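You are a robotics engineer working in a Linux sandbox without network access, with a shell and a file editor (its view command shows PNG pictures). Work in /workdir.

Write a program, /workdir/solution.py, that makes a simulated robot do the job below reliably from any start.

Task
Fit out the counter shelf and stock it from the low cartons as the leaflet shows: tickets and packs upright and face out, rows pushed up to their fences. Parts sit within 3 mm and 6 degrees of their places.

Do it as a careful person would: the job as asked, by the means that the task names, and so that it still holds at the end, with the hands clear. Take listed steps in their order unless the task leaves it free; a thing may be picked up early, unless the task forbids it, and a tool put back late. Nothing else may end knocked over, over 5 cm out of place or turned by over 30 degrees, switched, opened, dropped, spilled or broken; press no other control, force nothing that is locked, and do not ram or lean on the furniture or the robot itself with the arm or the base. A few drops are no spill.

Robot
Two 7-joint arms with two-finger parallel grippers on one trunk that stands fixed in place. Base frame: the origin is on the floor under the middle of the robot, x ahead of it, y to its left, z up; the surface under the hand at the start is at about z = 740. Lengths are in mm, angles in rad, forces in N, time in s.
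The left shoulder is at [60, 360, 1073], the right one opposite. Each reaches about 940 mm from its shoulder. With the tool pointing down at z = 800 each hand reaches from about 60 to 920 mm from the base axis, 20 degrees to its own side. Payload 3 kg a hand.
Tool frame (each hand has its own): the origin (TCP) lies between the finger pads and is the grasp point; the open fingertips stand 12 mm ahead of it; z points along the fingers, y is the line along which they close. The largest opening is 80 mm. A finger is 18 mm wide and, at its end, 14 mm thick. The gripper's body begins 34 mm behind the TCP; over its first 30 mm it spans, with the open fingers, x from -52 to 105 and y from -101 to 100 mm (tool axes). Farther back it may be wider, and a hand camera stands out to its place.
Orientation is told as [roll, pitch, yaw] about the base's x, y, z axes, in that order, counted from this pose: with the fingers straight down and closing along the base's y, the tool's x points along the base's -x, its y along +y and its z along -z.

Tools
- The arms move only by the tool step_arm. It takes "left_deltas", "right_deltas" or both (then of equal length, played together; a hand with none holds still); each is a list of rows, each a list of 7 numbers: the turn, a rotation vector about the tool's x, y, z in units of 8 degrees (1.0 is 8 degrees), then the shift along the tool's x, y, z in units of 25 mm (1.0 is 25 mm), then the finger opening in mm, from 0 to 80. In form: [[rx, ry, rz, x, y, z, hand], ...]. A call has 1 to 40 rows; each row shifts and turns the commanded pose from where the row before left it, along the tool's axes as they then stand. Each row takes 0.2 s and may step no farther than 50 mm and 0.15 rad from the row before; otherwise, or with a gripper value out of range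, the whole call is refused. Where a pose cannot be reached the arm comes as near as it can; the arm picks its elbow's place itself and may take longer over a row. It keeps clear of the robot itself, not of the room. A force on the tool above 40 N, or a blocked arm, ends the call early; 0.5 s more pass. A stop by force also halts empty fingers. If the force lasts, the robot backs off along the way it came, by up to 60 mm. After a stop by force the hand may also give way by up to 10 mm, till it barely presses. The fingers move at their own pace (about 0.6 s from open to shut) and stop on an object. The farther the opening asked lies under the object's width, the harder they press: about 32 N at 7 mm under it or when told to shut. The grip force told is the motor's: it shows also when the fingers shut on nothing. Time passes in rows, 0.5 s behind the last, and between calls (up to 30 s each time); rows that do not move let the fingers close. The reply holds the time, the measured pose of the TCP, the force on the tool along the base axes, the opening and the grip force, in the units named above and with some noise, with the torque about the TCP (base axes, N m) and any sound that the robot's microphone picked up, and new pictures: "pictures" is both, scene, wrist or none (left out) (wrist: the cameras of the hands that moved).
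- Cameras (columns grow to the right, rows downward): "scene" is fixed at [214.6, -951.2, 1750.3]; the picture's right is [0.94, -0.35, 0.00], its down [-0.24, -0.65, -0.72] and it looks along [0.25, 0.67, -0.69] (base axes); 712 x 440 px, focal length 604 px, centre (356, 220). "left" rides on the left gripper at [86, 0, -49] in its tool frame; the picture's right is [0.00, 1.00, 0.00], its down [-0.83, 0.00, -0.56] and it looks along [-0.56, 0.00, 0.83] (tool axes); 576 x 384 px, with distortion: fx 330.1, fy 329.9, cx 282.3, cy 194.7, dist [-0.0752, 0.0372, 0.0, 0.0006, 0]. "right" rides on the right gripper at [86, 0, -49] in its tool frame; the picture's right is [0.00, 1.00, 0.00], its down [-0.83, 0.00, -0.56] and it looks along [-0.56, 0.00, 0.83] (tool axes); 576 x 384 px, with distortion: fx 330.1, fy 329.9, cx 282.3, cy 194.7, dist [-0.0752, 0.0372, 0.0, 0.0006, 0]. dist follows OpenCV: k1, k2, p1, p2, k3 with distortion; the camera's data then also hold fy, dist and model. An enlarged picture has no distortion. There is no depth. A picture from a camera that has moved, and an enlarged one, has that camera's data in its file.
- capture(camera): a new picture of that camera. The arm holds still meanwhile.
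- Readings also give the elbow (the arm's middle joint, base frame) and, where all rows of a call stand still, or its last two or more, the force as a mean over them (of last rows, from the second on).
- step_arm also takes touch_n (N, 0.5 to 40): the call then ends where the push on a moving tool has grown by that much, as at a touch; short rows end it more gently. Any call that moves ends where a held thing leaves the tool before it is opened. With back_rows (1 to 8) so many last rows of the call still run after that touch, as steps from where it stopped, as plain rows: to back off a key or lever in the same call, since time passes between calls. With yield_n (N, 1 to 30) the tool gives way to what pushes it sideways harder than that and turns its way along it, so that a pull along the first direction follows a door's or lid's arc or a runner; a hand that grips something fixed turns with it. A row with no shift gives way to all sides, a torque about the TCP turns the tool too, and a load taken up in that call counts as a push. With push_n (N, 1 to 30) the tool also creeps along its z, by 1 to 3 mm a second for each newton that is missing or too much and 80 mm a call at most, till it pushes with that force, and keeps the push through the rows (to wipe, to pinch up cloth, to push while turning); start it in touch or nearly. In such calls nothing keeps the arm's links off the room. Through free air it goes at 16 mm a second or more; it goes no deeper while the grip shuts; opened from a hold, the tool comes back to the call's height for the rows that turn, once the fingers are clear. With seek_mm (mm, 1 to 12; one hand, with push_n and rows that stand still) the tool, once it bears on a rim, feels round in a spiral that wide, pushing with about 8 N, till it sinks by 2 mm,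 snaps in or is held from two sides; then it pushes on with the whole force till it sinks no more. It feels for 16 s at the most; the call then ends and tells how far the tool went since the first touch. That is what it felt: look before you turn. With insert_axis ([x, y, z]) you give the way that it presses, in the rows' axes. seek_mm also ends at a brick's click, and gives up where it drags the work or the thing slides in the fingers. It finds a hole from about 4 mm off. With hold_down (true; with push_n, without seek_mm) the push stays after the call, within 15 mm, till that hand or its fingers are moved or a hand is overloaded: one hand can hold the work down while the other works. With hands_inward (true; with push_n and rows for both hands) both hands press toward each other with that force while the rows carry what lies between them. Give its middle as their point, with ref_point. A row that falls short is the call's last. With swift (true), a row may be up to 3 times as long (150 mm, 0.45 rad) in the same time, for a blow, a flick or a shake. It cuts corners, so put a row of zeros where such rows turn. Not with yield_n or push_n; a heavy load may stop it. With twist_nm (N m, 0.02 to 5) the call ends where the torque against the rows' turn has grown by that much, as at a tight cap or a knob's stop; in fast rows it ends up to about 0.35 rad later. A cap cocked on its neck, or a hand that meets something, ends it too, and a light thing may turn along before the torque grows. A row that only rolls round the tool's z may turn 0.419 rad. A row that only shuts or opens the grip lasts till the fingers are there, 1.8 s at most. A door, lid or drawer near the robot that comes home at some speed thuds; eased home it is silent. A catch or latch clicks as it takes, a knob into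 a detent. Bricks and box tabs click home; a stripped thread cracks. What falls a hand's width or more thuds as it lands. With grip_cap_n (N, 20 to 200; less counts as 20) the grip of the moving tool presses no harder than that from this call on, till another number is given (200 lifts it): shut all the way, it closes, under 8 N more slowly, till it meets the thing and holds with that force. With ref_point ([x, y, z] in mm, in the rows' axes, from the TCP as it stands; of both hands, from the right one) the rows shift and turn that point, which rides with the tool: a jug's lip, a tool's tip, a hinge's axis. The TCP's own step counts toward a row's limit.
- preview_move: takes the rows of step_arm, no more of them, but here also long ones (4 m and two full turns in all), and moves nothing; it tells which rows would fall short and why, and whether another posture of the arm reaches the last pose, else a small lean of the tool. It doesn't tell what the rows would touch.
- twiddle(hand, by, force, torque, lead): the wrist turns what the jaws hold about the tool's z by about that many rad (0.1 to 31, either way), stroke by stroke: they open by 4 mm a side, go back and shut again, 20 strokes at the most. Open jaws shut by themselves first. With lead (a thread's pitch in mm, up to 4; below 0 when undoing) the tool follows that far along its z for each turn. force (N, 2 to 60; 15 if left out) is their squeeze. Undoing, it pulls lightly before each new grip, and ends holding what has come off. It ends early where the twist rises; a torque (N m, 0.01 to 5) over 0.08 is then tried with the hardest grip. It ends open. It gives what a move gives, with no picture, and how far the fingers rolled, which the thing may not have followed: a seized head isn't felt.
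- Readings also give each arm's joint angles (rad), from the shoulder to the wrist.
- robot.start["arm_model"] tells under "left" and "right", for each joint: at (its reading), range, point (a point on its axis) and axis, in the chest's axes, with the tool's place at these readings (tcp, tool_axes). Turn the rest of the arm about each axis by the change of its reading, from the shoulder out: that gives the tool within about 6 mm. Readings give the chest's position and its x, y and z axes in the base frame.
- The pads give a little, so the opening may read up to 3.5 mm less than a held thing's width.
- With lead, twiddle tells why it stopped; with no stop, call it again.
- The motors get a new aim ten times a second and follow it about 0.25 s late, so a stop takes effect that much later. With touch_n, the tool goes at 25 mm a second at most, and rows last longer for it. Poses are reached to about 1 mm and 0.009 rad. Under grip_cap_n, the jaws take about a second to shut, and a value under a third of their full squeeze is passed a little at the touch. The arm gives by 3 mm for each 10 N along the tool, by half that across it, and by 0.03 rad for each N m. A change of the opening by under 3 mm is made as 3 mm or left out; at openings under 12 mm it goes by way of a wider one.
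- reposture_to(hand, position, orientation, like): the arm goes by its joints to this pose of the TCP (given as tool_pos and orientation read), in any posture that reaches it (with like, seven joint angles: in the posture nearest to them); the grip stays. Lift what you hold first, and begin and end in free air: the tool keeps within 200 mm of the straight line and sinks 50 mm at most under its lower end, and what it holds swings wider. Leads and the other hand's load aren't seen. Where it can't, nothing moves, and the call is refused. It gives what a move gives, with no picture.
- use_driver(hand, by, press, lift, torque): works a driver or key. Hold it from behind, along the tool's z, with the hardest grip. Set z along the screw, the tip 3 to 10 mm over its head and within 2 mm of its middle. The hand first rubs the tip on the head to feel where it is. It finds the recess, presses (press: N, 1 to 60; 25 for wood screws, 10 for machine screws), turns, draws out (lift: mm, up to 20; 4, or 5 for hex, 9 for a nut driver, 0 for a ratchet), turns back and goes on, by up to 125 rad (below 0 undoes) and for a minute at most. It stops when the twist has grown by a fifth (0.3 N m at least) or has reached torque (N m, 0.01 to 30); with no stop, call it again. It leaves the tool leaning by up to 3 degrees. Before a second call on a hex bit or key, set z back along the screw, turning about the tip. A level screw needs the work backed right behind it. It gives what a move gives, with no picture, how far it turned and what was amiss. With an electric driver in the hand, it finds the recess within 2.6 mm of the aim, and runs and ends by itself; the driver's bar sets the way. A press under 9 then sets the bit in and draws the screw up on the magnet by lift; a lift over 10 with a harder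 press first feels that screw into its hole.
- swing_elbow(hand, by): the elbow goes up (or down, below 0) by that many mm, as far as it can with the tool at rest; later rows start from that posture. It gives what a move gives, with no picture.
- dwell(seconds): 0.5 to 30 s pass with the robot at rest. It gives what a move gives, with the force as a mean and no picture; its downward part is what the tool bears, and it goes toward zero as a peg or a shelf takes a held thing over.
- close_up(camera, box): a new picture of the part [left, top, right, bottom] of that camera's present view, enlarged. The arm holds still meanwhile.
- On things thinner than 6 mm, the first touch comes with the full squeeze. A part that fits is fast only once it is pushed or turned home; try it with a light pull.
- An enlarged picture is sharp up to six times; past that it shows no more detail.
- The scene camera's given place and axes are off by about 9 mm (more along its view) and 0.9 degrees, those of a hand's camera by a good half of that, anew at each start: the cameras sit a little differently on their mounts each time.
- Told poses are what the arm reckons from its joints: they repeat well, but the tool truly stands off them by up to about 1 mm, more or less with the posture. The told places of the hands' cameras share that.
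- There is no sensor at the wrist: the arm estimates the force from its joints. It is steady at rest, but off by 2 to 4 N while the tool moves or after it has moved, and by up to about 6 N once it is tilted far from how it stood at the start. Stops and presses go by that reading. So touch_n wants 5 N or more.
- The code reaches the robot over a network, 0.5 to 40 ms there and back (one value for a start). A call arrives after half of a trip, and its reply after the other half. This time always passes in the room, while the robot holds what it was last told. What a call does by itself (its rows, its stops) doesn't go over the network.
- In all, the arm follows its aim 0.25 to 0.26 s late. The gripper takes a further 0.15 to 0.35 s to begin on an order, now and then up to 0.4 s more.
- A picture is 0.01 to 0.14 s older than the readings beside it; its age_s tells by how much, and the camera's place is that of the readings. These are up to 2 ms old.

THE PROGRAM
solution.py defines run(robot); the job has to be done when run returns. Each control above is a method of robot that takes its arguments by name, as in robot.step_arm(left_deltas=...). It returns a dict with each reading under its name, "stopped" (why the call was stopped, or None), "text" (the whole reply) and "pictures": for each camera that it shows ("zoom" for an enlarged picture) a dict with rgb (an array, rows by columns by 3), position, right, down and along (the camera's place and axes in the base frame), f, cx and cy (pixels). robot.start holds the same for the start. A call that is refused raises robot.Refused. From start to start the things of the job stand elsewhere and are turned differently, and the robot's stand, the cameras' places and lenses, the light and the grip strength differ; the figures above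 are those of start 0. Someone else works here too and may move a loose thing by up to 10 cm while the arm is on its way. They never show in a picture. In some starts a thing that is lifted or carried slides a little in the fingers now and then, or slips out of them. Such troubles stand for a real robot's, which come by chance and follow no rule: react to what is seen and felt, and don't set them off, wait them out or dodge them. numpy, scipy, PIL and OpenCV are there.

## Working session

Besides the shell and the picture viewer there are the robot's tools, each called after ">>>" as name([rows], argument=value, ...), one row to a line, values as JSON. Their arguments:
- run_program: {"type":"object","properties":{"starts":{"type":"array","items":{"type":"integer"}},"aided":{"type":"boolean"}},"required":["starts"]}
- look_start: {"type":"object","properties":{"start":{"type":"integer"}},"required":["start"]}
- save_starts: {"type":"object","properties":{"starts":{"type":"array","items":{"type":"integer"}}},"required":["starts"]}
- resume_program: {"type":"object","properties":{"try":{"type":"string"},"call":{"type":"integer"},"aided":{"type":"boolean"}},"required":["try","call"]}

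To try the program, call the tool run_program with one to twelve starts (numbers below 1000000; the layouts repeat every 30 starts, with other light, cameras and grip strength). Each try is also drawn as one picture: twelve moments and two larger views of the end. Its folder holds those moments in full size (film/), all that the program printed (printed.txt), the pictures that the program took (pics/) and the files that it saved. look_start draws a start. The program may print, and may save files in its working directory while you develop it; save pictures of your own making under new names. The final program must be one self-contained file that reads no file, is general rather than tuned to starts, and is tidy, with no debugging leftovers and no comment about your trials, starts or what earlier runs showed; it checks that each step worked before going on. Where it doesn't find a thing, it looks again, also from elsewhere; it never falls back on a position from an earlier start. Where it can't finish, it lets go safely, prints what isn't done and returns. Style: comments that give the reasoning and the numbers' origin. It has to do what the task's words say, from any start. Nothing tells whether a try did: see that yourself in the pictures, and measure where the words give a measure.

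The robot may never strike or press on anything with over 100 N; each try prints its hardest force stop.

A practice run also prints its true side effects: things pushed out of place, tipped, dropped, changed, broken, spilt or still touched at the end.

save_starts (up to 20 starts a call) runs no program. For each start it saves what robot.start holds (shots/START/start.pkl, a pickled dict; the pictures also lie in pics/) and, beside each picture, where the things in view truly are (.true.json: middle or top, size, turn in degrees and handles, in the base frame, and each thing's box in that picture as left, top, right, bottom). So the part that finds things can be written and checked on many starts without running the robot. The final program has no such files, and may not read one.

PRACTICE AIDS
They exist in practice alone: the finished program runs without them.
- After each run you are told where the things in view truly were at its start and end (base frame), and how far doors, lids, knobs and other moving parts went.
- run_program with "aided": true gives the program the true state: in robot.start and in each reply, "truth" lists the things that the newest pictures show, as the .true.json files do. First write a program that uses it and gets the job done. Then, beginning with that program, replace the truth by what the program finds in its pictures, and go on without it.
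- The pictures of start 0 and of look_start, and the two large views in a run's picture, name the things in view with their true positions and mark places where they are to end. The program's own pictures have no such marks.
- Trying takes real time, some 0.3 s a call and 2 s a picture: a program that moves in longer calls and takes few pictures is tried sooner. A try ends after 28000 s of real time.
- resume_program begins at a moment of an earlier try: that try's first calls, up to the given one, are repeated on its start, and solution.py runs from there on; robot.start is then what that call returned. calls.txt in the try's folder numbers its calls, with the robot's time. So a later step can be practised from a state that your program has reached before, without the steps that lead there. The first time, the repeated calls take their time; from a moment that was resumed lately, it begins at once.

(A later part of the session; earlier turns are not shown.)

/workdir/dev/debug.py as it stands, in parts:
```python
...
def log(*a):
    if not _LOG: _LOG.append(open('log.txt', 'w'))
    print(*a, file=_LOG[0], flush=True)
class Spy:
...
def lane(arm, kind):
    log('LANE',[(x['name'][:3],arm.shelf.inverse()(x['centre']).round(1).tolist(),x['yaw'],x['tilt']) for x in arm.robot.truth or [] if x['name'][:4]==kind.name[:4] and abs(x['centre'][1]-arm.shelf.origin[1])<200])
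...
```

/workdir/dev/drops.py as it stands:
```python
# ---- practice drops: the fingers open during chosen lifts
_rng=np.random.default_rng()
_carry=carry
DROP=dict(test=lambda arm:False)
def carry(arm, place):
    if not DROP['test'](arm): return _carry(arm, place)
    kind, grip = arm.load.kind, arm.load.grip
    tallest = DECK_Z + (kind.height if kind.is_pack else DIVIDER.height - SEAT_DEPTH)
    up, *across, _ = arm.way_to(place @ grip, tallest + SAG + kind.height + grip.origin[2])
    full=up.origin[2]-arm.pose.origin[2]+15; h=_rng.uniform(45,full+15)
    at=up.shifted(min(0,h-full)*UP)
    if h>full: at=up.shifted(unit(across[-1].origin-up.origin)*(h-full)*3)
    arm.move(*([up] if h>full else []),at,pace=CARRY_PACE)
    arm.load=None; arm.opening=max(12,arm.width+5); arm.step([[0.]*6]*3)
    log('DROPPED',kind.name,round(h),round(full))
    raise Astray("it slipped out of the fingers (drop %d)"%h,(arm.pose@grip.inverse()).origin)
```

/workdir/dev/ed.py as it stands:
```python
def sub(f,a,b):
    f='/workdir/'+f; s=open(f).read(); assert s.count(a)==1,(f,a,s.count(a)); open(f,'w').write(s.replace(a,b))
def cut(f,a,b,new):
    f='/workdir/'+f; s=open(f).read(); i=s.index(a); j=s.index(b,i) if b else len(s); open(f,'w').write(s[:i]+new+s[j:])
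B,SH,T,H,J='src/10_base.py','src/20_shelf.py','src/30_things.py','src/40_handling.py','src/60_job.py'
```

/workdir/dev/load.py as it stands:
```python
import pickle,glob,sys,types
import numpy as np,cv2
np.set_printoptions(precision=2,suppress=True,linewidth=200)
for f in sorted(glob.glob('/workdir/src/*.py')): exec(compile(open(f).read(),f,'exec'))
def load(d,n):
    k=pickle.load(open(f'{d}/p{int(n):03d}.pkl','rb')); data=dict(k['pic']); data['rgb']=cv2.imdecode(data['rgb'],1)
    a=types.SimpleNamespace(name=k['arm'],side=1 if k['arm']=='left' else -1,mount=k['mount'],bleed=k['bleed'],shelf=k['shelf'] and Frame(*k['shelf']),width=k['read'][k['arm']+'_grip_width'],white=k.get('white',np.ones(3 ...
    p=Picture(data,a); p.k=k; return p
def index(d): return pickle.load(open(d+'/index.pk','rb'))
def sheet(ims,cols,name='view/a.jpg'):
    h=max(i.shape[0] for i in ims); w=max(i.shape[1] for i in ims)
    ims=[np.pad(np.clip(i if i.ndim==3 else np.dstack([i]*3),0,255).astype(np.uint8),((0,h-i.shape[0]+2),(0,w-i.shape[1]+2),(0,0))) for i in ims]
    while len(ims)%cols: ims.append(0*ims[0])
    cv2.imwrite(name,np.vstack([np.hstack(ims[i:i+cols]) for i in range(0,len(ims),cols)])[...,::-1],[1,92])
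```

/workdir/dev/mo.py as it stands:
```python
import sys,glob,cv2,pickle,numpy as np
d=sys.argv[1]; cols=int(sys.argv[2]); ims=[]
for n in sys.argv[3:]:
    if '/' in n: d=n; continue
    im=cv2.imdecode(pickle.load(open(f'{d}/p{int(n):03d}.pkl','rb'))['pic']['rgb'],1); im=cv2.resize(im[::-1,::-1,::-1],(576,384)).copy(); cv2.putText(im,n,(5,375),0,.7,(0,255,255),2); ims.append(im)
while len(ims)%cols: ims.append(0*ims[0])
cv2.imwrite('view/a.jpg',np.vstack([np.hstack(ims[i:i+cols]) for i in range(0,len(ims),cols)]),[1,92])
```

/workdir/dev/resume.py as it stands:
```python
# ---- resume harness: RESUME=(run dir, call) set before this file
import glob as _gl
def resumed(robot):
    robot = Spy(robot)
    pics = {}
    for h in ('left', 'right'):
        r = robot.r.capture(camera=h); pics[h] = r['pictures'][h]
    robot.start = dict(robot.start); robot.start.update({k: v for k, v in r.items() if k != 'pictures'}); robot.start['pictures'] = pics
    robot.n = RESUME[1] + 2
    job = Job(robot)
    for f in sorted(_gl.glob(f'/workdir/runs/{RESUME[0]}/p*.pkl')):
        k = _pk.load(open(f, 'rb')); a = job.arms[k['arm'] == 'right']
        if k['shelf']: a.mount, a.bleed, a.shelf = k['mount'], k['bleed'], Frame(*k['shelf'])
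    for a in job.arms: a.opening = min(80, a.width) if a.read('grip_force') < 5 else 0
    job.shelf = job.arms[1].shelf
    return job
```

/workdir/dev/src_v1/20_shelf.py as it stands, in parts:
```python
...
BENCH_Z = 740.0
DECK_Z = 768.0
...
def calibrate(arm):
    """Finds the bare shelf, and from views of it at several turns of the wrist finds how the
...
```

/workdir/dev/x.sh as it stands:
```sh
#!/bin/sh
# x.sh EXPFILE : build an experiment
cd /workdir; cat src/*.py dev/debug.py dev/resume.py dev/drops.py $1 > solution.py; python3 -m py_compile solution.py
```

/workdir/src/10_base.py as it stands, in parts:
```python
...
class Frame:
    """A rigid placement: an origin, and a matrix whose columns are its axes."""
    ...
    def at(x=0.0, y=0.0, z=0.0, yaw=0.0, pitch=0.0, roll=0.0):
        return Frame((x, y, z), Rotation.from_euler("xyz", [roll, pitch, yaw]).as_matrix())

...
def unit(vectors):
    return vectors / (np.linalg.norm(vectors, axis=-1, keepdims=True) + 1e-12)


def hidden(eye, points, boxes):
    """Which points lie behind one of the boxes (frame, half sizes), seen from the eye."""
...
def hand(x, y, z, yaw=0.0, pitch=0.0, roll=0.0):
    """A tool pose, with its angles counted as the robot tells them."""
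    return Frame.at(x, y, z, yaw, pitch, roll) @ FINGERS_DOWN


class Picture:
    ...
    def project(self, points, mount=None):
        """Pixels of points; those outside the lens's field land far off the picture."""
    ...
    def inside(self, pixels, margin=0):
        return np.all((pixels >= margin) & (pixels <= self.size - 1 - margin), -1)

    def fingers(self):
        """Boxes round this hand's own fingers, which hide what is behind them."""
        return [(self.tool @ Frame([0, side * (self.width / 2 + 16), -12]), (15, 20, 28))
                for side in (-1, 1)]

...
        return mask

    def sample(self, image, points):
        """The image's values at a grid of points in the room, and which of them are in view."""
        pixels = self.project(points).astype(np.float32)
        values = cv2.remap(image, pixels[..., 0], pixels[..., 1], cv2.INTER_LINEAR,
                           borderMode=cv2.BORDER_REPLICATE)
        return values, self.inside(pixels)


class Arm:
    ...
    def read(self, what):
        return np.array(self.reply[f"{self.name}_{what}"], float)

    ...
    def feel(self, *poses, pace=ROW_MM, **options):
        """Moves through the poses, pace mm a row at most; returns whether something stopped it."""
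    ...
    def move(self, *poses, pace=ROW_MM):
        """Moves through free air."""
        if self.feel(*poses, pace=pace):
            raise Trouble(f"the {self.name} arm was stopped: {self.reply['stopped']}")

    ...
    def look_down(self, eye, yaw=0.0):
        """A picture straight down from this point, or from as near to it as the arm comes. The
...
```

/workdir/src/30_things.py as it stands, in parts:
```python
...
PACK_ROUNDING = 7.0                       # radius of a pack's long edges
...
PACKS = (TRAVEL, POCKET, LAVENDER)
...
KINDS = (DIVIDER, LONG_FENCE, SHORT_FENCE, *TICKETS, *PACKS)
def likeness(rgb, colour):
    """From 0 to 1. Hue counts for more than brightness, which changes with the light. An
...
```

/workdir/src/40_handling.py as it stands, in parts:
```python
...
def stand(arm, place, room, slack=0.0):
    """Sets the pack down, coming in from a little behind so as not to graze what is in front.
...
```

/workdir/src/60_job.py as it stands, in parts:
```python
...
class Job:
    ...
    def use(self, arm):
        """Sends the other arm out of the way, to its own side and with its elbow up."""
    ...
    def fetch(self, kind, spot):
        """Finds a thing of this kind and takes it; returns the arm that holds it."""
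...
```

```bash
cd /workdir && cat > src/45_finding.py <<'EOF'


# ---------------------------------------------------------------- finding what has fallen
# A fallen thing may lie at any angle and height, so it is looked at from five points and the
# pose is sought whose outline fits all five pictures. Such a pose is six numbers: the thing's
# middle, its yaw, the slope of its long axis and its lean about that axis.

VIEWS = ((0, 0), (120, 0), (0, 70), (-120, 0), (0, -70))
VIEWS_Z = 1000.0


def belonging(picture, kind):
    """How surely each pixel could be part of a thing of this kind, from 0 to 1."""
    if not kind.is_pack:
        return np.sqrt(likeness(picture.rgb, kind.colours[0]))
    red, green, blue = np.log(picture.rgb + 8).transpose(2, 0, 1)
    return np.clip((blue - green + 0.15) / 0.45, 0, 1)


def outline_fit(views, kind, poses, gap):
    """For each pose, how well the pictures show its outline, sampled gap mm inside and outside."""
    middle = poses[:, None, :3]
    x, y, z = Rotation.from_euler("ZXY", poses[:, 3:]).as_matrix().transpose(2, 0, 1)[:, :, None]
    radius = PACK_ROUNDING * kind.is_pack
    along = np.linspace(-0.4, 0.4, 6)[:, None] * kind.length
    across = np.array([-0.3, 0, 0.3])[:, None] * kind.height
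    total, weight = 0, 1e-6
    for picture, image in views:
        normal = unit(np.cross(y, middle - picture.eye))
        edge = radius * normal + sum(axis * (size / 2 - radius) * np.sign(np.sum(axis * normal, 2, keepdims=True))
                                     for axis, size in ((x, kind.thickness), (z, kind.height)))
        rim = np.hstack([edge + along * y, y * kind.length / 2 + across * z])
        out = gap * np.hstack([np.repeat(normal, 6, 1), np.repeat(y, 3, 1)])
        rim, out = np.hstack([rim, -rim]), np.hstack([out, -out])
        (inner, a), (outer, b) = (picture.sample(image, middle + rim + way) for way in (-out, out))
        seen = a * b * inner[..., 1] * outer[..., 1]
        total, weight = total + seen * (inner[..., 0] - outer[..., 0]), weight + seen
    sides = np.add.reduceat(total, [0, 6, 9, 15], 1) / (np.add.reduceat(weight, [0, 6, 9, 15], 1) + 2)
    return (sides.mean(1) + sides.min(1)) / 2


def poses_of(pictures, kind, count=4):
    """The best fitting poses (score, frame of the middle) for things of this kind."""
    random = np.random.default_rng(0)
    maps = []
    for picture in pictures:
        maps.append(np.dstack([belonging(picture, kind), picture.clear()]).astype(np.float32))
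    centre = pictures[0].eye
    poses = random.uniform([*centre[:2] - 130, BENCH_Z, -np.pi / 2, -0.05, -np.pi / 2],
                           [*centre[:2] + 130, DECK_Z + 50, np.pi / 2, 0.05, np.pi / 2], (600, 500, 6))
    fill = np.mean([picture.sample(cv2.GaussianBlur(image[..., 0], (0, 0), 5), poses[..., :3])[0]
                    for picture, image in zip(pictures, maps)], 0)
    poses = poses.reshape(-1, 6)[np.argsort(-(fill * random.random(fill.shape) ** 0.3).ravel())[:20000]]
    for gap, keep in ((7, 400), (4, 120), (2, 40)):
        views = [(picture, cv2.GaussianBlur(image, (0, 0), 0.7 * gap)) for picture, image in zip(pictures, maps)]
        scores = outline_fit(views, kind, poses, gap)
        best = np.argsort(-scores)
        cells = np.round(poses[best] / [12, 12, 12, 0.3, 1, 0.5])
        best = best[np.sort(np.unique(cells, axis=0, return_index=True)[1])[:keep]]
        poses, scores = poses[best], scores[best]
        tries = 1200 // keep
        for step in np.geomspace(0.8, 0.2, 16) * gap:
            moved = poses + random.normal(size=(tries, *poses.shape)) * step * [1, 1, 1, 0.025, 0.02, 0.05]
            fits = outline_fit(views, kind, moved.reshape(-1, 6), gap).reshape(tries, -1)
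            better = fits.max(0) > scores
            poses[better] = moved[fits.argmax(0), np.arange(len(poses))][better]
            scores = np.maximum(scores, fits.max(0))
    found = []
    for i in np.argsort(-scores):
        if all(np.linalg.norm(poses[i, :3] - other.origin) > 20 for _, other in found):
            found.append((scores[i], Frame(poses[i, :3], Rotation.from_euler("ZXY", poses[i, 3:]).as_matrix())))
    return found[:count]
EOF
cat > /tmp/e.py <<'EOF'
exec(open('/workdir/dev/ed.py').read())
sub(B,'''    def sample(self, image, points):''','''    def clear(self, boxes=()):
        """1 for the pixels that show neither the fingers nor one of these boxes."""
        mask = np.ones(self.grey.shape, np.float32)
        corners = np.reshape(np.meshgrid(*[(-1, 1)] * 3), (3, 8)).T
        for frame, half in [*self.fingers(), *boxes]:
            cv2.fillConvexPoly(mask, cv2.convexHull(np.int32(self.project(frame(corners * half)))), 0)
        return mask

    def sample(self, image, points):''')
EOF
python3 /tmp/e.py
cat > dev/ev5.py <<'EOF'
exec(open('/workdir/dev/load.py').read())
import time
CASES=[('020_start11',204),('024_start66',330),('024_start67',130),('024_start68',68),('024_start71',106),('024_start69',508),('024_start70',75),('024_start73',36),('024_start71',390),('024_start72',447),('024_start73',527),('024_start67',425),('024_start71',578),('024_start74',503)]
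NM={'divider':'lane','long fence':'long','short fence':'short'}
def draw(p,kind,f,col):
    c=np.reshape(np.meshgrid(*[(-1,1)]*3),(3,8)).T; px=p.project(f(c*[kind.thickness/2,kind.length/2,kind.height/2]))
    for i in range(8):
        for j in range(i):
            if np.sum(c[i]!=c[j])==1: cv2.line(p.im,tuple(np.int32(px[i]*8)),tuple(np.int32(px[j]*8)),col,1,cv2.LINE_AA,3)
if __name__=='__main__':
  ims=[]
  for d,n in CASES:
    d='runs/'+d; st=pickle.load(open(f'{d}/state{n}.pk','rb')); kind=[k for k in KINDS if k.name==st['kind']][0]
    ps=[load(d,n+k) for k in (8,10,12,14,16)]
    t0=time.time(); F=poses_of(ps,kind); dt=time.time()-t0
    T={tuple(t['centre']):t for p in ps for t in p.k['truth'] if t['name'].startswith(NM.get(kind.name,kind.name.split()[0]))}
    print(d,n,kind.name,round(dt,1))
    p=ps[0]; p.im=p.rgb.astype(np.uint8)
    for (s,f),col in zip(F[:3],((255,0,0),(0,255,0),(0,255,255))):
        t=min(T.values(),key=lambda t:np.linalg.norm(t['centre']-f.origin)) if T else None
        print('   ',round(s,2),f.origin.round(),Rotation.from_matrix(f.axes).as_euler('ZXY',True).round(),t and ((f.origin-t['centre']).round(1),t['yaw']+90,t['tilt']))
        draw(p,kind,f,col)
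    ims.append(p.im[::-1,::-1])
  sheet(ims,3)
EOF
python3 dev/ev5.py
```

```text
runs/020_start11 204 yellow ticket 1.6
    0.3 [482. 260. 763.] [  2.   1. -87.] (array([-0.1,  0.1,  5.5]), 0.0, 90)
    0.13 [479. 253. 812.] [  -4.   -9. -124.] (array([-2.8, -6.7, 54.8]), 0.0, 90)
    0.08 [486. 279. 735.] [ 51. -12. -34.] (array([  4. ,  19.4, -22.2]), 0.0, 90)
runs/024_start66 330 travel pack 1.5
    0.41 [ 388. -283.  780.] [-7.  1. -7.] (array([76.4, -6.8,  5.4]), -4.0, 44)
    0.4 [ 376. -281.  814.] [ -4.   3. -16.] (array([64.4, -5.2, 38.8]), -4.0, 44)
    0.33 [ 312. -277.  773.] [ -8.   0. -20.] (array([-0.2, -0.6, -2. ]), -4.0, 44)
runs/024_start67 130 long fence 1.6
    0.31 [380. -51. 760.] [ -3.   1. -91.] (array([-1.6, -0.3,  2.8]), -3.0, 90)
    0.2 [382. -51. 821.] [ -3.  -3. -44.] (array([ 0.4,  0.3, 64.1]), -3.0, 90)
    0.16 [382. -74. 832.] [ -1.   4. -42.] (array([  0.4, -22.8,  74.7]), -3.0, 90)
runs/024_start68 68 divider 1.6
    0.32 [479. 110. 766.] [  -2.    2. -132.] (array([ 0.2, -1.5,  3.7]), -1.0, 46)
    0.19 [482. 110. 788.] [ -1.   1. -42.] (array([ 3.3, -1. , 26.5]), -1.0, 46)
    0.15 [480. 110. 745.] [ -2.   2. -66.] (array([  1.2,  -0.9, -16.7]), -1.0, 46)
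runs/024_start71 106 divider 1.6
    0.26 [571.  20. 760.] [  -3.   -0. -128.] (array([0. , 0.6, 2.2]), -3.0, 53)
    0.16 [574.  19. 781.] [ -3.  -0. -46.] (array([ 3.4,  0.3, 23. ]), -3.0, 53)
    0.15 [695.  96. 807.] [ 86. -11. -21.] (array([ 2.4,  2.4, 22.9]), 90.0, 0)
runs/024_start69 508 lavender pack 1.4
    0.56 [ 591. -292.  755.] [ 3.  1. 81.] (array([   8.8, -213. ,  -55.9]), 0.0, 0)
    0.41 [ 583. -292.  777.] [ 3. -3. 33.] (array([   0.9, -212.9,  -33.8]), 0.0, 0)
    0.3 [ 577. -292.  797.] [ 7.  4. 24.] (array([  -4.7, -213.3,  -13.9]), 0.0, 0)
runs/024_start70 75 divider 1.5
    0.33 [348. -45. 782.] [-1. -1. -1.] (array([-0.9, -0.9, -1.9]), -1.0, 0)
    0.3 [374. -46. 791.] [-1. -1. -6.] (array([-1.3, -0.5, 16.8]), 0.0, 0)
    0.2 [347. -55. 815.] [-1. 20.  1.] (array([ -1.6, -11.2,  30.7]), -1.0, 0)
runs/024_start73 36 divider 1.6
    0.24 [502. 277. 784.] [-1. -0.  5.] (array([-0.4, -0. , -0.4]), -2.0, 0)
    0.2 [502. 278. 809.] [-1. -6. -5.] (array([-0. ,  1.3, 24.6]), -2.0, 0)
    0.18 [500. 255. 774.] [-2.  1. -7.] (array([ 4. , -0.7, -0.4]), -2.0, 0)
runs/024_start71 390 travel pack 1.5
    0.37 [780. 524. 784.] [11.  2. -9.] (array([84.1, 19.5,  7.3]), 14.0, 32)
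    0.33 [697. 504. 782.] [ 15.  -6. -14.] (array([ 0.9, -0. ,  5.2]), 14.0, 32)
    0.31 [602. 485. 818.] [15.  1. 20.] (array([-94. , -18.8,  40.6]), 14.0, 32)
runs/024_start72 447 pocket pack 1.5
    0.42 [584. 405. 754.] [15. -1. 84.] (array([ 1.7, -0.3, -6.6]), 15.0, 90)
    0.3 [585. 403. 780.] [ 13.   9. -38.] (array([ 2.9, -2.2, 18.7]), 15.0, 90)
    0.25 [594. 405. 737.] [ 10. -11.  13.] (array([ 11.7,  -0.5, -23.9]), 15.0, 90)
runs/024_start73 527 pocket pack 1.4
    0.27 [502. 490. 765.] [ -7.   6. -26.] (array([  1.8,  -3.1, -10.1]), -4.0, 46)
    0.24 [494. 491. 811.] [ 0. -0.  8.] (array([-6.2, -2.2, 35.6]), -4.0, 46)
    0.22 [480. 470. 780.] [-58. -12. -41.] (array([-19.5, -23.1,   5.4]), -4.0, 46)
runs/024_start67 425 pocket pack 1.6
    0.27 [ 649. -225.  823.] [ 2. -1. 13.] (array([ -59.4, -660.8,   45.9]), -14.0, 0)
    0.24 [ 478. -227.  824.] [17.  1. 13.] (array([-229.9, -663.4,   47. ]), -14.0, 0)
    0.21 [ 458. -250.  782.] [19. -4. 22.] (array([-250.1, -686.1,    5.3]), -14.0, 0)
runs/024_start71 578 lavender pack 1.4
    0.31 [ 774. -210.  807.] [ 1. -7.  2.] (array([ 180.6, -691.2,   20.3]), 14.0, 0)
    0.29 [ 774. -215.  778.] [ -0. -12.   1.] (array([ 181. , -695.9,   -9.1]), 14.0, 0)
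    0.24 [ 779. -209.  743.] [ 1.  3. -5.] (array([ 186.3, -689.9,  -43.6]), 14.0, 0)
runs/024_start74 503 lavender pack 1.6
    0.35 [ 481. -252.  775.] [-5.  1. -2.] (array([ -53.3, -220.7,  -36.2]), 0.0, 0)
    0.31 [ 480. -252.  814.] [-3. -1.  1.] (array([ -54.2, -220.6,    2.5]), 0.0, 0)
    0.28 [ 481. -252.  754.] [-4. -4. -4.] (array([ -53. , -221.3,  -57.4]), 0.0, 0)
```

```bash
cd /workdir && cat > dev/harvest.py <<'EOF'
exec(open('/workdir/dev/load.py').read())
import random
def skin(kind,turns,ys,power):
    # superellipse; turn 0 = top, + toward back
    s,c=np.sin(turns),np.cos(turns); a,b=kind.thickness/2,kind.height/2
    r=(abs(s/a)**power+abs(c/b)**power)**(-1/power); x,z=r*s,r*c
    n=unit(np.stack([np.sign(x)*abs(x/a)**(power-1)/a,0*x,np.sign(z)*abs(z/b)**(power-1)/b],-1))
    return x,z,n
files=[f for f in glob.glob('runs/02[014]_*/p*.pkl')]; random.seed(0); random.shuffle(files)
S={}
for kind in PACKS:
    t=np.linspace(-np.pi,np.pi,2001); x,z,n=skin(kind,t,0,3.0); arc=np.r_[0,np.cumsum(np.hypot(np.diff(x),np.diff(z)))]
    t=np.interp(np.arange(0,arc[-1],1.0),arc,t); x,z,n=skin(kind,t,0,3.0); ys=np.arange(-kind.length/2,kind.length/2+.1,1.0)
    P=np.stack(np.broadcast_arrays(x[:,None],ys[None],z[:,None]),-1); S[kind]=(P,n[:,None],[])
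for f in files[:1800]:
    d,n=f.rsplit('/p',1); p=load(d,n[:-4])
    if not p.k['truth'] or int(n[:-4])<30: continue
    T=[(k,Frame.at(*t['centre'],np.radians(t['yaw']+90))) for t in p.k['truth'] for k in PACKS if t['name'].startswith(k.name.split()[0]) and t['tilt']<2 and t['foot_top_z'][0]<746]
    if not T: continue
    im=np.dstack([p.rgb,p.clear()])
    for k,fr in T:
        P,N,L=S[k]
        if np.linalg.norm(fr.origin-p.eye)>380 or not p.inside(p.project(fr.origin),20): continue
        W=fr(P); v,ok=p.sample(im,W); facing=np.sum(unit(p.eye-W)*(N@fr.axes.T),-1)
        ok&=(facing>0.35)&(v[...,3]>.9)&~hidden(p.eye,W.reshape(-1,3),[(g,[o.thickness/2,o.length/2,o.height/2]) for o,g in T if g is not fr]).reshape(ok.shape)
        if ok.mean()>.2 and len(L)<250: L.append(np.where(ok[...,None],v[...,:3],np.nan).astype(np.float16))
out={}
for k in PACKS:
    print(k.name,len(S[k][2])); out[k.name]=np.nanmedian(np.array(S[k][2],np.float32),0)
pickle.dump(out,open('dev/skins.pk','wb'))
sheet([cv2.resize(np.nan_to_num(v)[::-1,::-1],None,fx=3,fy=3) for v in out.values()],3)
EOF
python3 dev/harvest.py 2>&1 | grep -v Warn
```

```text
  print(k.name,len(S[k][2])); out[k.name]=np.nanmedian(np.array(S[k][2],np.float32),0)
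travel pack 69
pocket pack 107
lavender pack 92
```

View /workdir/view/a.jpg

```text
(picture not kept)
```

```bash
cd /workdir && cat > dev/exp13.py <<'EOF'
def run(robot):
    job=Job(Spy(robot))
    for arm in job.arms:
        calibrate(job.use(arm)); job.shelf=arm.shelf
    import os
    way=1 if os.path.exists('/tmp/way1') else -1
    way=1 if job.shelf.origin[0]<540 else -1
    print('way',way,job.shelf.origin)
    for kind,y in zip(PACKS,(140,0,-140)):
        spot=Frame([75-way*55,y,kind.height])
        try:
            arm=job.fetch(kind,spot); stand(arm,arm.shelf@spot,0)
            arm.opening=30
            tips=lambda x,z: arm.shelf@spot@hand(x,0,z+12)
            arm.move(tips(-way*35,30),tips(-way*35,30),tips(-way*35,-10))
            arm.feel(tips(way*30,-10),tips(way*30,40),pace=6)
            for dx,dy,z in ((0,0,1000),(120,0,1000),(-120,0,1000),(-130,0,920),(130,0,920)):
                arm.look_down(arm.shelf([75+dx,y+dy,z-768]))
            print(kind.name,arm.robot.n); lane(arm,kind)
        except Trouble as t: print(kind.name,t)
EOF
dev/x.sh dev/exp13.py; python3 - <<'EOF'
import json,glob
for s in range(8):
    for f in glob.glob(f'/workdir/shots/{s}/pics/*scene.true.json'):
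        T=json.load(open(f)); T=T if isinstance(T,list) else T.get('things',T)
        print(s,[(t['name'],t.get('centre') or t.get('top') or t) for t in T if 'shelf' in t['name'] and 'ticket' not in t['name']][:1])
EOF
```

```text
0 []
1 []
2 []
3 []
4 []
5 []
6 []
7 []
```

```bash
cd /workdir && python3 - <<'EOF'
import pickle,glob
for d in sorted(glob.glob('/workdir/runs/02[14]_*')):
    f=sorted(glob.glob(d+'/p*.pkl'))[-1]; print(d[-7:],pickle.load(open(f,'rb'))['shelf'][0].round()[:2],end='; ')
EOF
```

```text
start20 [468. -49.]; start30 [618.   1.]; start36 [467.  51.]; start37 [518. 100.]; start38 [517.  50.]; start39 [568.  49.]; _start4 [467.  -0.]; start40 [468.  50.]; start41 [616. 149.]; start46 [467.  51.]; start66 [466.  50.]; start67 [516. 100.]; start68 [517.  49.]; start69 [569.  50.]; start70 [466.  50.]; start71 [618. 151.]; start72 [568.  49.]; start73 [568. 148.]; start74 [517.  99.]; start75 [467.  99.]; 
```

>>> run_program(starts=[68,69], aided=true)

```text
start 68: the program ran to its end; ended at 298 s after 130 calls; force stops 0; side effects: none; picture: runs/040_start68/film.png
truly, at the start (base frame, mm): lane divider middle [412.0, 117.0, 774.0], turned -94.0 degrees; lane divider middle [400.0, -83.0, 774.0], turned -94.0 degrees; lane divider middle [443.0, 115.0, 774.0], turned -94.0 degrees; lane divider middle [431.0, -85.0, 774.0], turned -94.0 degrees; long front fence middle [384.0, 168.0, 767.0], turned -94.0 degrees; blue price ticket middle [336.0, -104.0, 771.0], turned -94.0 degrees; short front fence middle [375.0, 19.0, 767.0], turned -94.0 degrees; yellow price ticket middle [352.0, 146.0, 771.0], turned -94.0 degrees; long front fence middle [366.0, -130.0, 767.0], turned -94.0 degrees; purple price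 ticket middle [344.0, 21.0, 771.0], turned -94.0 degrees; lavender wipes pack middle [461.0, 412.0, 787.0], turned -89.0 degrees; pocket wipes pack middle [524.0, 412.0, 777.0], turned -92.0 degrees; travel wipes pack middle [587.0, 412.0, 776.0], turned -89.0 degrees; lavender wipes pack middle [650.0, 412.0, 787.0], turned 89.0 degrees; pocket wipes pack middle [713.0, 411.0, 777.0], turned -88.0 degrees; travel wipes pack middle [435.0, -306.0, 776.0], turned -89.0 degrees
truly, at the end (base frame, mm): lane divider middle [412.0, 117.0, 774.0], turned -94.0 degrees; lane divider middle [400.0, -83.0, 774.0], turned -94.0 degrees; lane divider middle [443.0, 115.0, 774.0], turned -94.0 degrees; lane divider middle [431.0, -85.0, 774.0], turned -94.0 degrees; long front fence middle [384.0, 168.0, 767.0], turned -94.0 degrees; blue price ticket middle [336.0, -104.0, 771.0], turned -94.0 degrees; short front fence middle [375.0, 19.0, 767.0], turned -94.0 degrees; yellow price ticket middle [352.0, 146.0, 771.0], turned -94.0 degrees; long front fence middle [366.0, -130.0, 767.0], turned -94.0 degrees; purple price ticket middle [344.0, 21.0, 771.0], turned -94.0 degrees; lavender wipes pack middle [583.0, -91.0, 783.0], turned -90.0 degrees; pocket wipes pack middle [524.0, 412.0, 777.0], turned -92.0 degrees; travel wipes pack middle [587.0, 412.0, 776.0], turned -89.0 degrees; lavender wipes pack middle [650.0, 412.0, 787.0], turned 89.0 degrees; pocket wipes pack middle [713.0, 411.0, 777.0], turned -88.0 degrees; travel wipes pack middle [435.0, -306.0, 776.0], turned -89.0 degrees
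way 1 [516.26  49.14 767.42]
travel pack 56
pocket pack 88
lavender pack 130

start 69: the program ran to its end; ended at 255 s after 107 calls; force stops 1, the hardest at 56 N; side effects: lanes navy on the floor; picture: runs/040_start69/film.png
truly, at the start (base frame, mm): lane divider middle [463.0, 157.0, 774.0], turned -90.0 degrees; lane divider middle [462.0, -43.0, 774.0], turned -90.0 degrees; lane divider middle [494.0, 156.0, 774.0], turned -90.0 degrees; lane divider middle [493.0, -44.0, 774.0], turned -90.0 degrees; long front fence middle [432.0, 206.0, 767.0], turned -90.0 degrees; blue price ticket middle [400.0, -68.0, 771.0], turned -90.0 degrees; short front fence middle [432.0, 57.0, 767.0], turned -90.0 degrees; yellow price ticket middle [401.0, 182.0, 771.0], turned -90.0 degrees; long front fence middle [431.0, -92.0, 767.0], turned -90.0 degrees; purple price ticket middle [401.0, 57.0, 771.0], turned -90.0 degrees; lavender wipes pack middle [442.0, 386.0, 787.0], turned -87.0 degrees; pocket wipes pack middle [505.0, 388.0, 777.0], turned -90.0 degrees; travel wipes pack middle [568.0, 390.0, 776.0], turned -87.0 degrees; lavender wipes pack middle [631.0, 392.0, 787.0], turned 91.0 degrees; pocket wipes pack middle [694.0, 394.0, 777.0], turned -86.0 degrees; travel wipes pack middle [468.0, -303.0, 776.0], turned -82.0 degrees
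truly, at the end (base frame, mm): lane divider middle [462.0, -43.0, 774.0], turned -90.0 degrees; lane divider middle [493.0, -44.0, 774.0], turned -90.0 degrees; blue price ticket middle [400.0, -68.0, 771.0], turned -90.0 degrees; short front fence middle [432.0, 57.0, 767.0], turned -90.0 degrees; yellow price ticket middle [401.0, 182.0, 771.0], turned -90.0 degrees; long front fence middle [431.0, -92.0, 767.0], turned -90.0 degrees; purple price ticket middle [401.0, 57.0, 771.0], turned -90.0 degrees; pocket wipes pack middle [505.0, 388.0, 777.0], turned -90.0 degrees; travel wipes pack middle [568.0, 390.0, 776.0], turned -87.0 degrees; lavender wipes pack middle [648.0, -89.0, 783.0], turned -91.0 degrees; pocket wipes pack middle [694.0, 394.0, 777.0], turned -86.0 degrees; travel wipes pack middle [468.0, -303.0, 776.0], turned -82.0 degrees; lavender wipes pack middle [531.0, -296.0, 787.0], turned -86.0 degrees; pocket wipes pack middle [699.0, 52.0, 801.0], turned -90.0 degrees; travel wipes pack middle [403.0, -588.0, 18.0], turned -18.0 degrees; lavender wipes pack middle [719.0, -275.0, 787.0], turned -82.0 degrees
way -1 [568.45  50.03 767.7 ]
travel pack the right arm does not reach [698. 190. 840.]
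pocket pack 73
lavender pack 107
```

```bash
cd /workdir && grep -h "LANE\|stopped in" runs/040_start6*/log.txt | grep -v "touch_n" | cut -c1-250; python3 dev/mo.py runs/040_start68 3 48 80 122 54 86 128 runs/040_start69 65 99 107
```

```text
LANE []
LANE []
LANE [('lav', [66.3, -140.0, 14.6], -90.0, 90)]
   #63 t145.0 r n20 [731.6, 50.8, 836.1] [0.005, -0.022, 0.0] F[2.9, 0.6, -2.0] w29.7/30 g0.1  stopped in row 4 (right hand): the force on the tool passed its limit at 56 N (the readings are from after the stop); the commanded pose is now the measure
LANE []
LANE [('lav', [79.3, -140.1, 14.4], -91.0, 90)]
```

View /workdir/view/a.jpg

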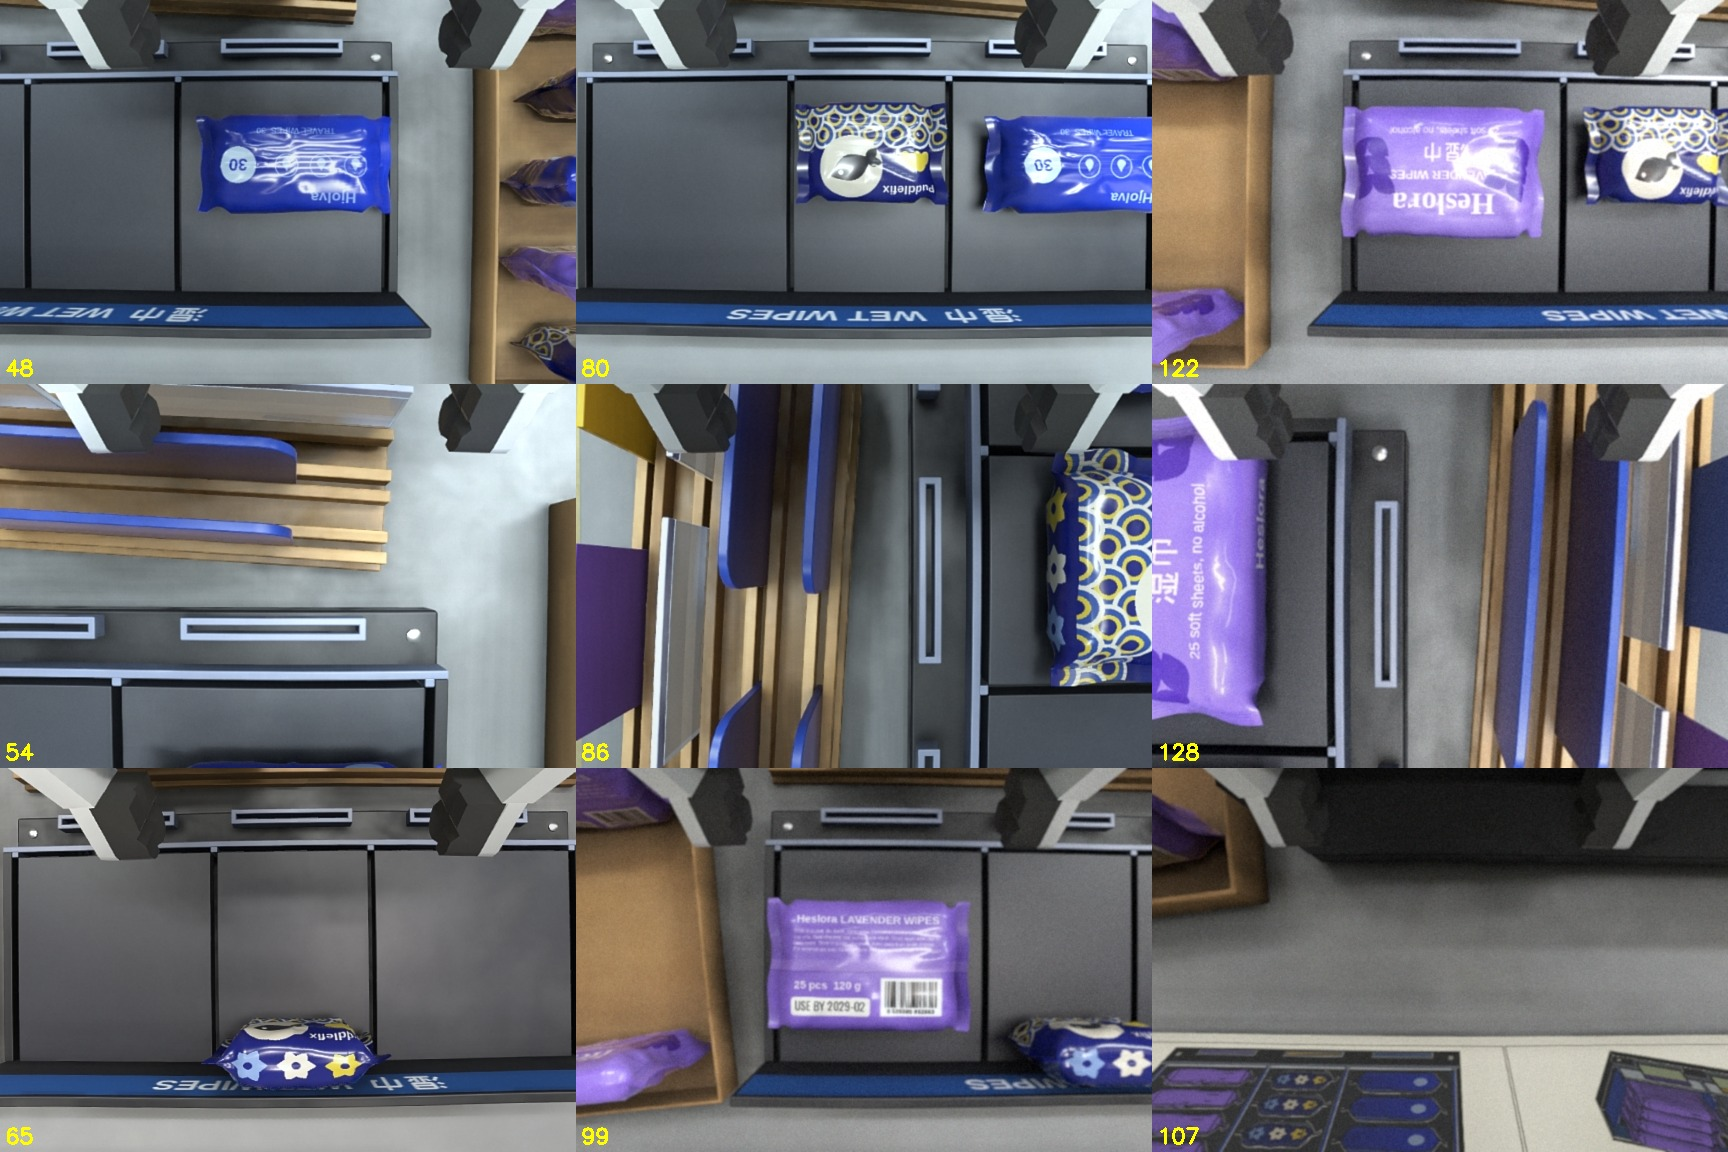

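```bash
cd /workdir && sed -i 's/way=1 if job.shelf.origin\[0\]<540 else -1/way=-1/; s/75-way\*55/105/; s/,(-130,0,920),(130,0,920))/,(-90,0,930),(90,0,930))/' dev/exp13.py && dev/x.sh dev/exp13.py
```

```text
(no output)
```

>>> run_program(starts=[66], aided=true)

```text
start 66: the program ran to its end; ended at 287 s after 124 calls; force stops 0; side effects: none; picture: runs/041_start66/film.png
truly, at the start (base frame, mm): lane divider middle [363.0, 164.0, 774.0], turned -91.0 degrees; lane divider middle [359.0, -36.0, 774.0], turned -91.0 degrees; lane divider middle [394.0, 163.0, 774.0], turned -91.0 degrees; lane divider middle [390.0, -37.0, 774.0], turned -91.0 degrees; long front fence middle [333.0, 213.0, 767.0], turned -91.0 degrees; blue price ticket middle [296.0, -60.0, 771.0], turned -91.0 degrees; short front fence middle [330.0, 65.0, 767.0], turned -91.0 degrees; yellow price ticket middle [301.0, 190.0, 771.0], turned -91.0 degrees; long front fence middle [327.0, -84.0, 767.0], turned -91.0 degrees; purple price ticket middle [299.0, 65.0, 771.0], turned -91.0 degrees; lavender wipes pack middle [423.0, 395.0, 787.0], turned -88.0 degrees; pocket wipes pack middle [486.0, 396.0, 777.0], turned -91.0 degrees; travel wipes pack middle [549.0, 397.0, 776.0], turned -88.0 degrees; lavender wipes pack middle [612.0, 398.0, 787.0], turned 90.0 degrees; pocket wipes pack middle [674.0, 399.0, 777.0], turned -87.0 degrees; travel wipes pack middle [323.0, -278.0, 776.0], turned -93.0 degrees
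truly, at the end (base frame, mm): lane divider middle [363.0, 164.0, 774.0], turned -91.0 degrees; lane divider middle [359.0, -36.0, 774.0], turned -91.0 degrees; lane divider middle [394.0, 163.0, 774.0], turned -91.0 degrees; lane divider middle [390.0, -37.0, 774.0], turned -91.0 degrees; blue price ticket middle [296.0, -60.0, 771.0], turned -91.0 degrees; short front fence middle [330.0, 65.0, 767.0], turned -91.0 degrees; long front fence middle [327.0, -84.0, 767.0], turned -91.0 degrees; purple price ticket middle [299.0, 65.0, 771.0], turned -91.0 degrees; lavender wipes pack middle [526.0, -92.0, 783.0], turned -90.0 degrees; pocket wipes pack middle [529.0, 50.0, 785.0], turned -90.0 degrees; lavender wipes pack middle [611.0, 398.0, 787.0], turned 90.0 degrees; pocket wipes pack middle [674.0, 399.0, 777.0], turned -87.0 degrees; travel wipes pack middle [323.0, -278.0, 776.0], turned -93.0 degrees; lavender wipes pack middle [386.0, -283.0, 787.0], turned -96.0 degrees; pocket wipes pack middle [449.0, -288.0, 777.0], turned 87.0 degrees; lavender wipes pack middle [574.0, -297.0, 787.0], turned -92.0 degrees
way -1 [465.72  50.34 766.85]
travel pack 56
pocket pack 92
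lavender pack 124
```

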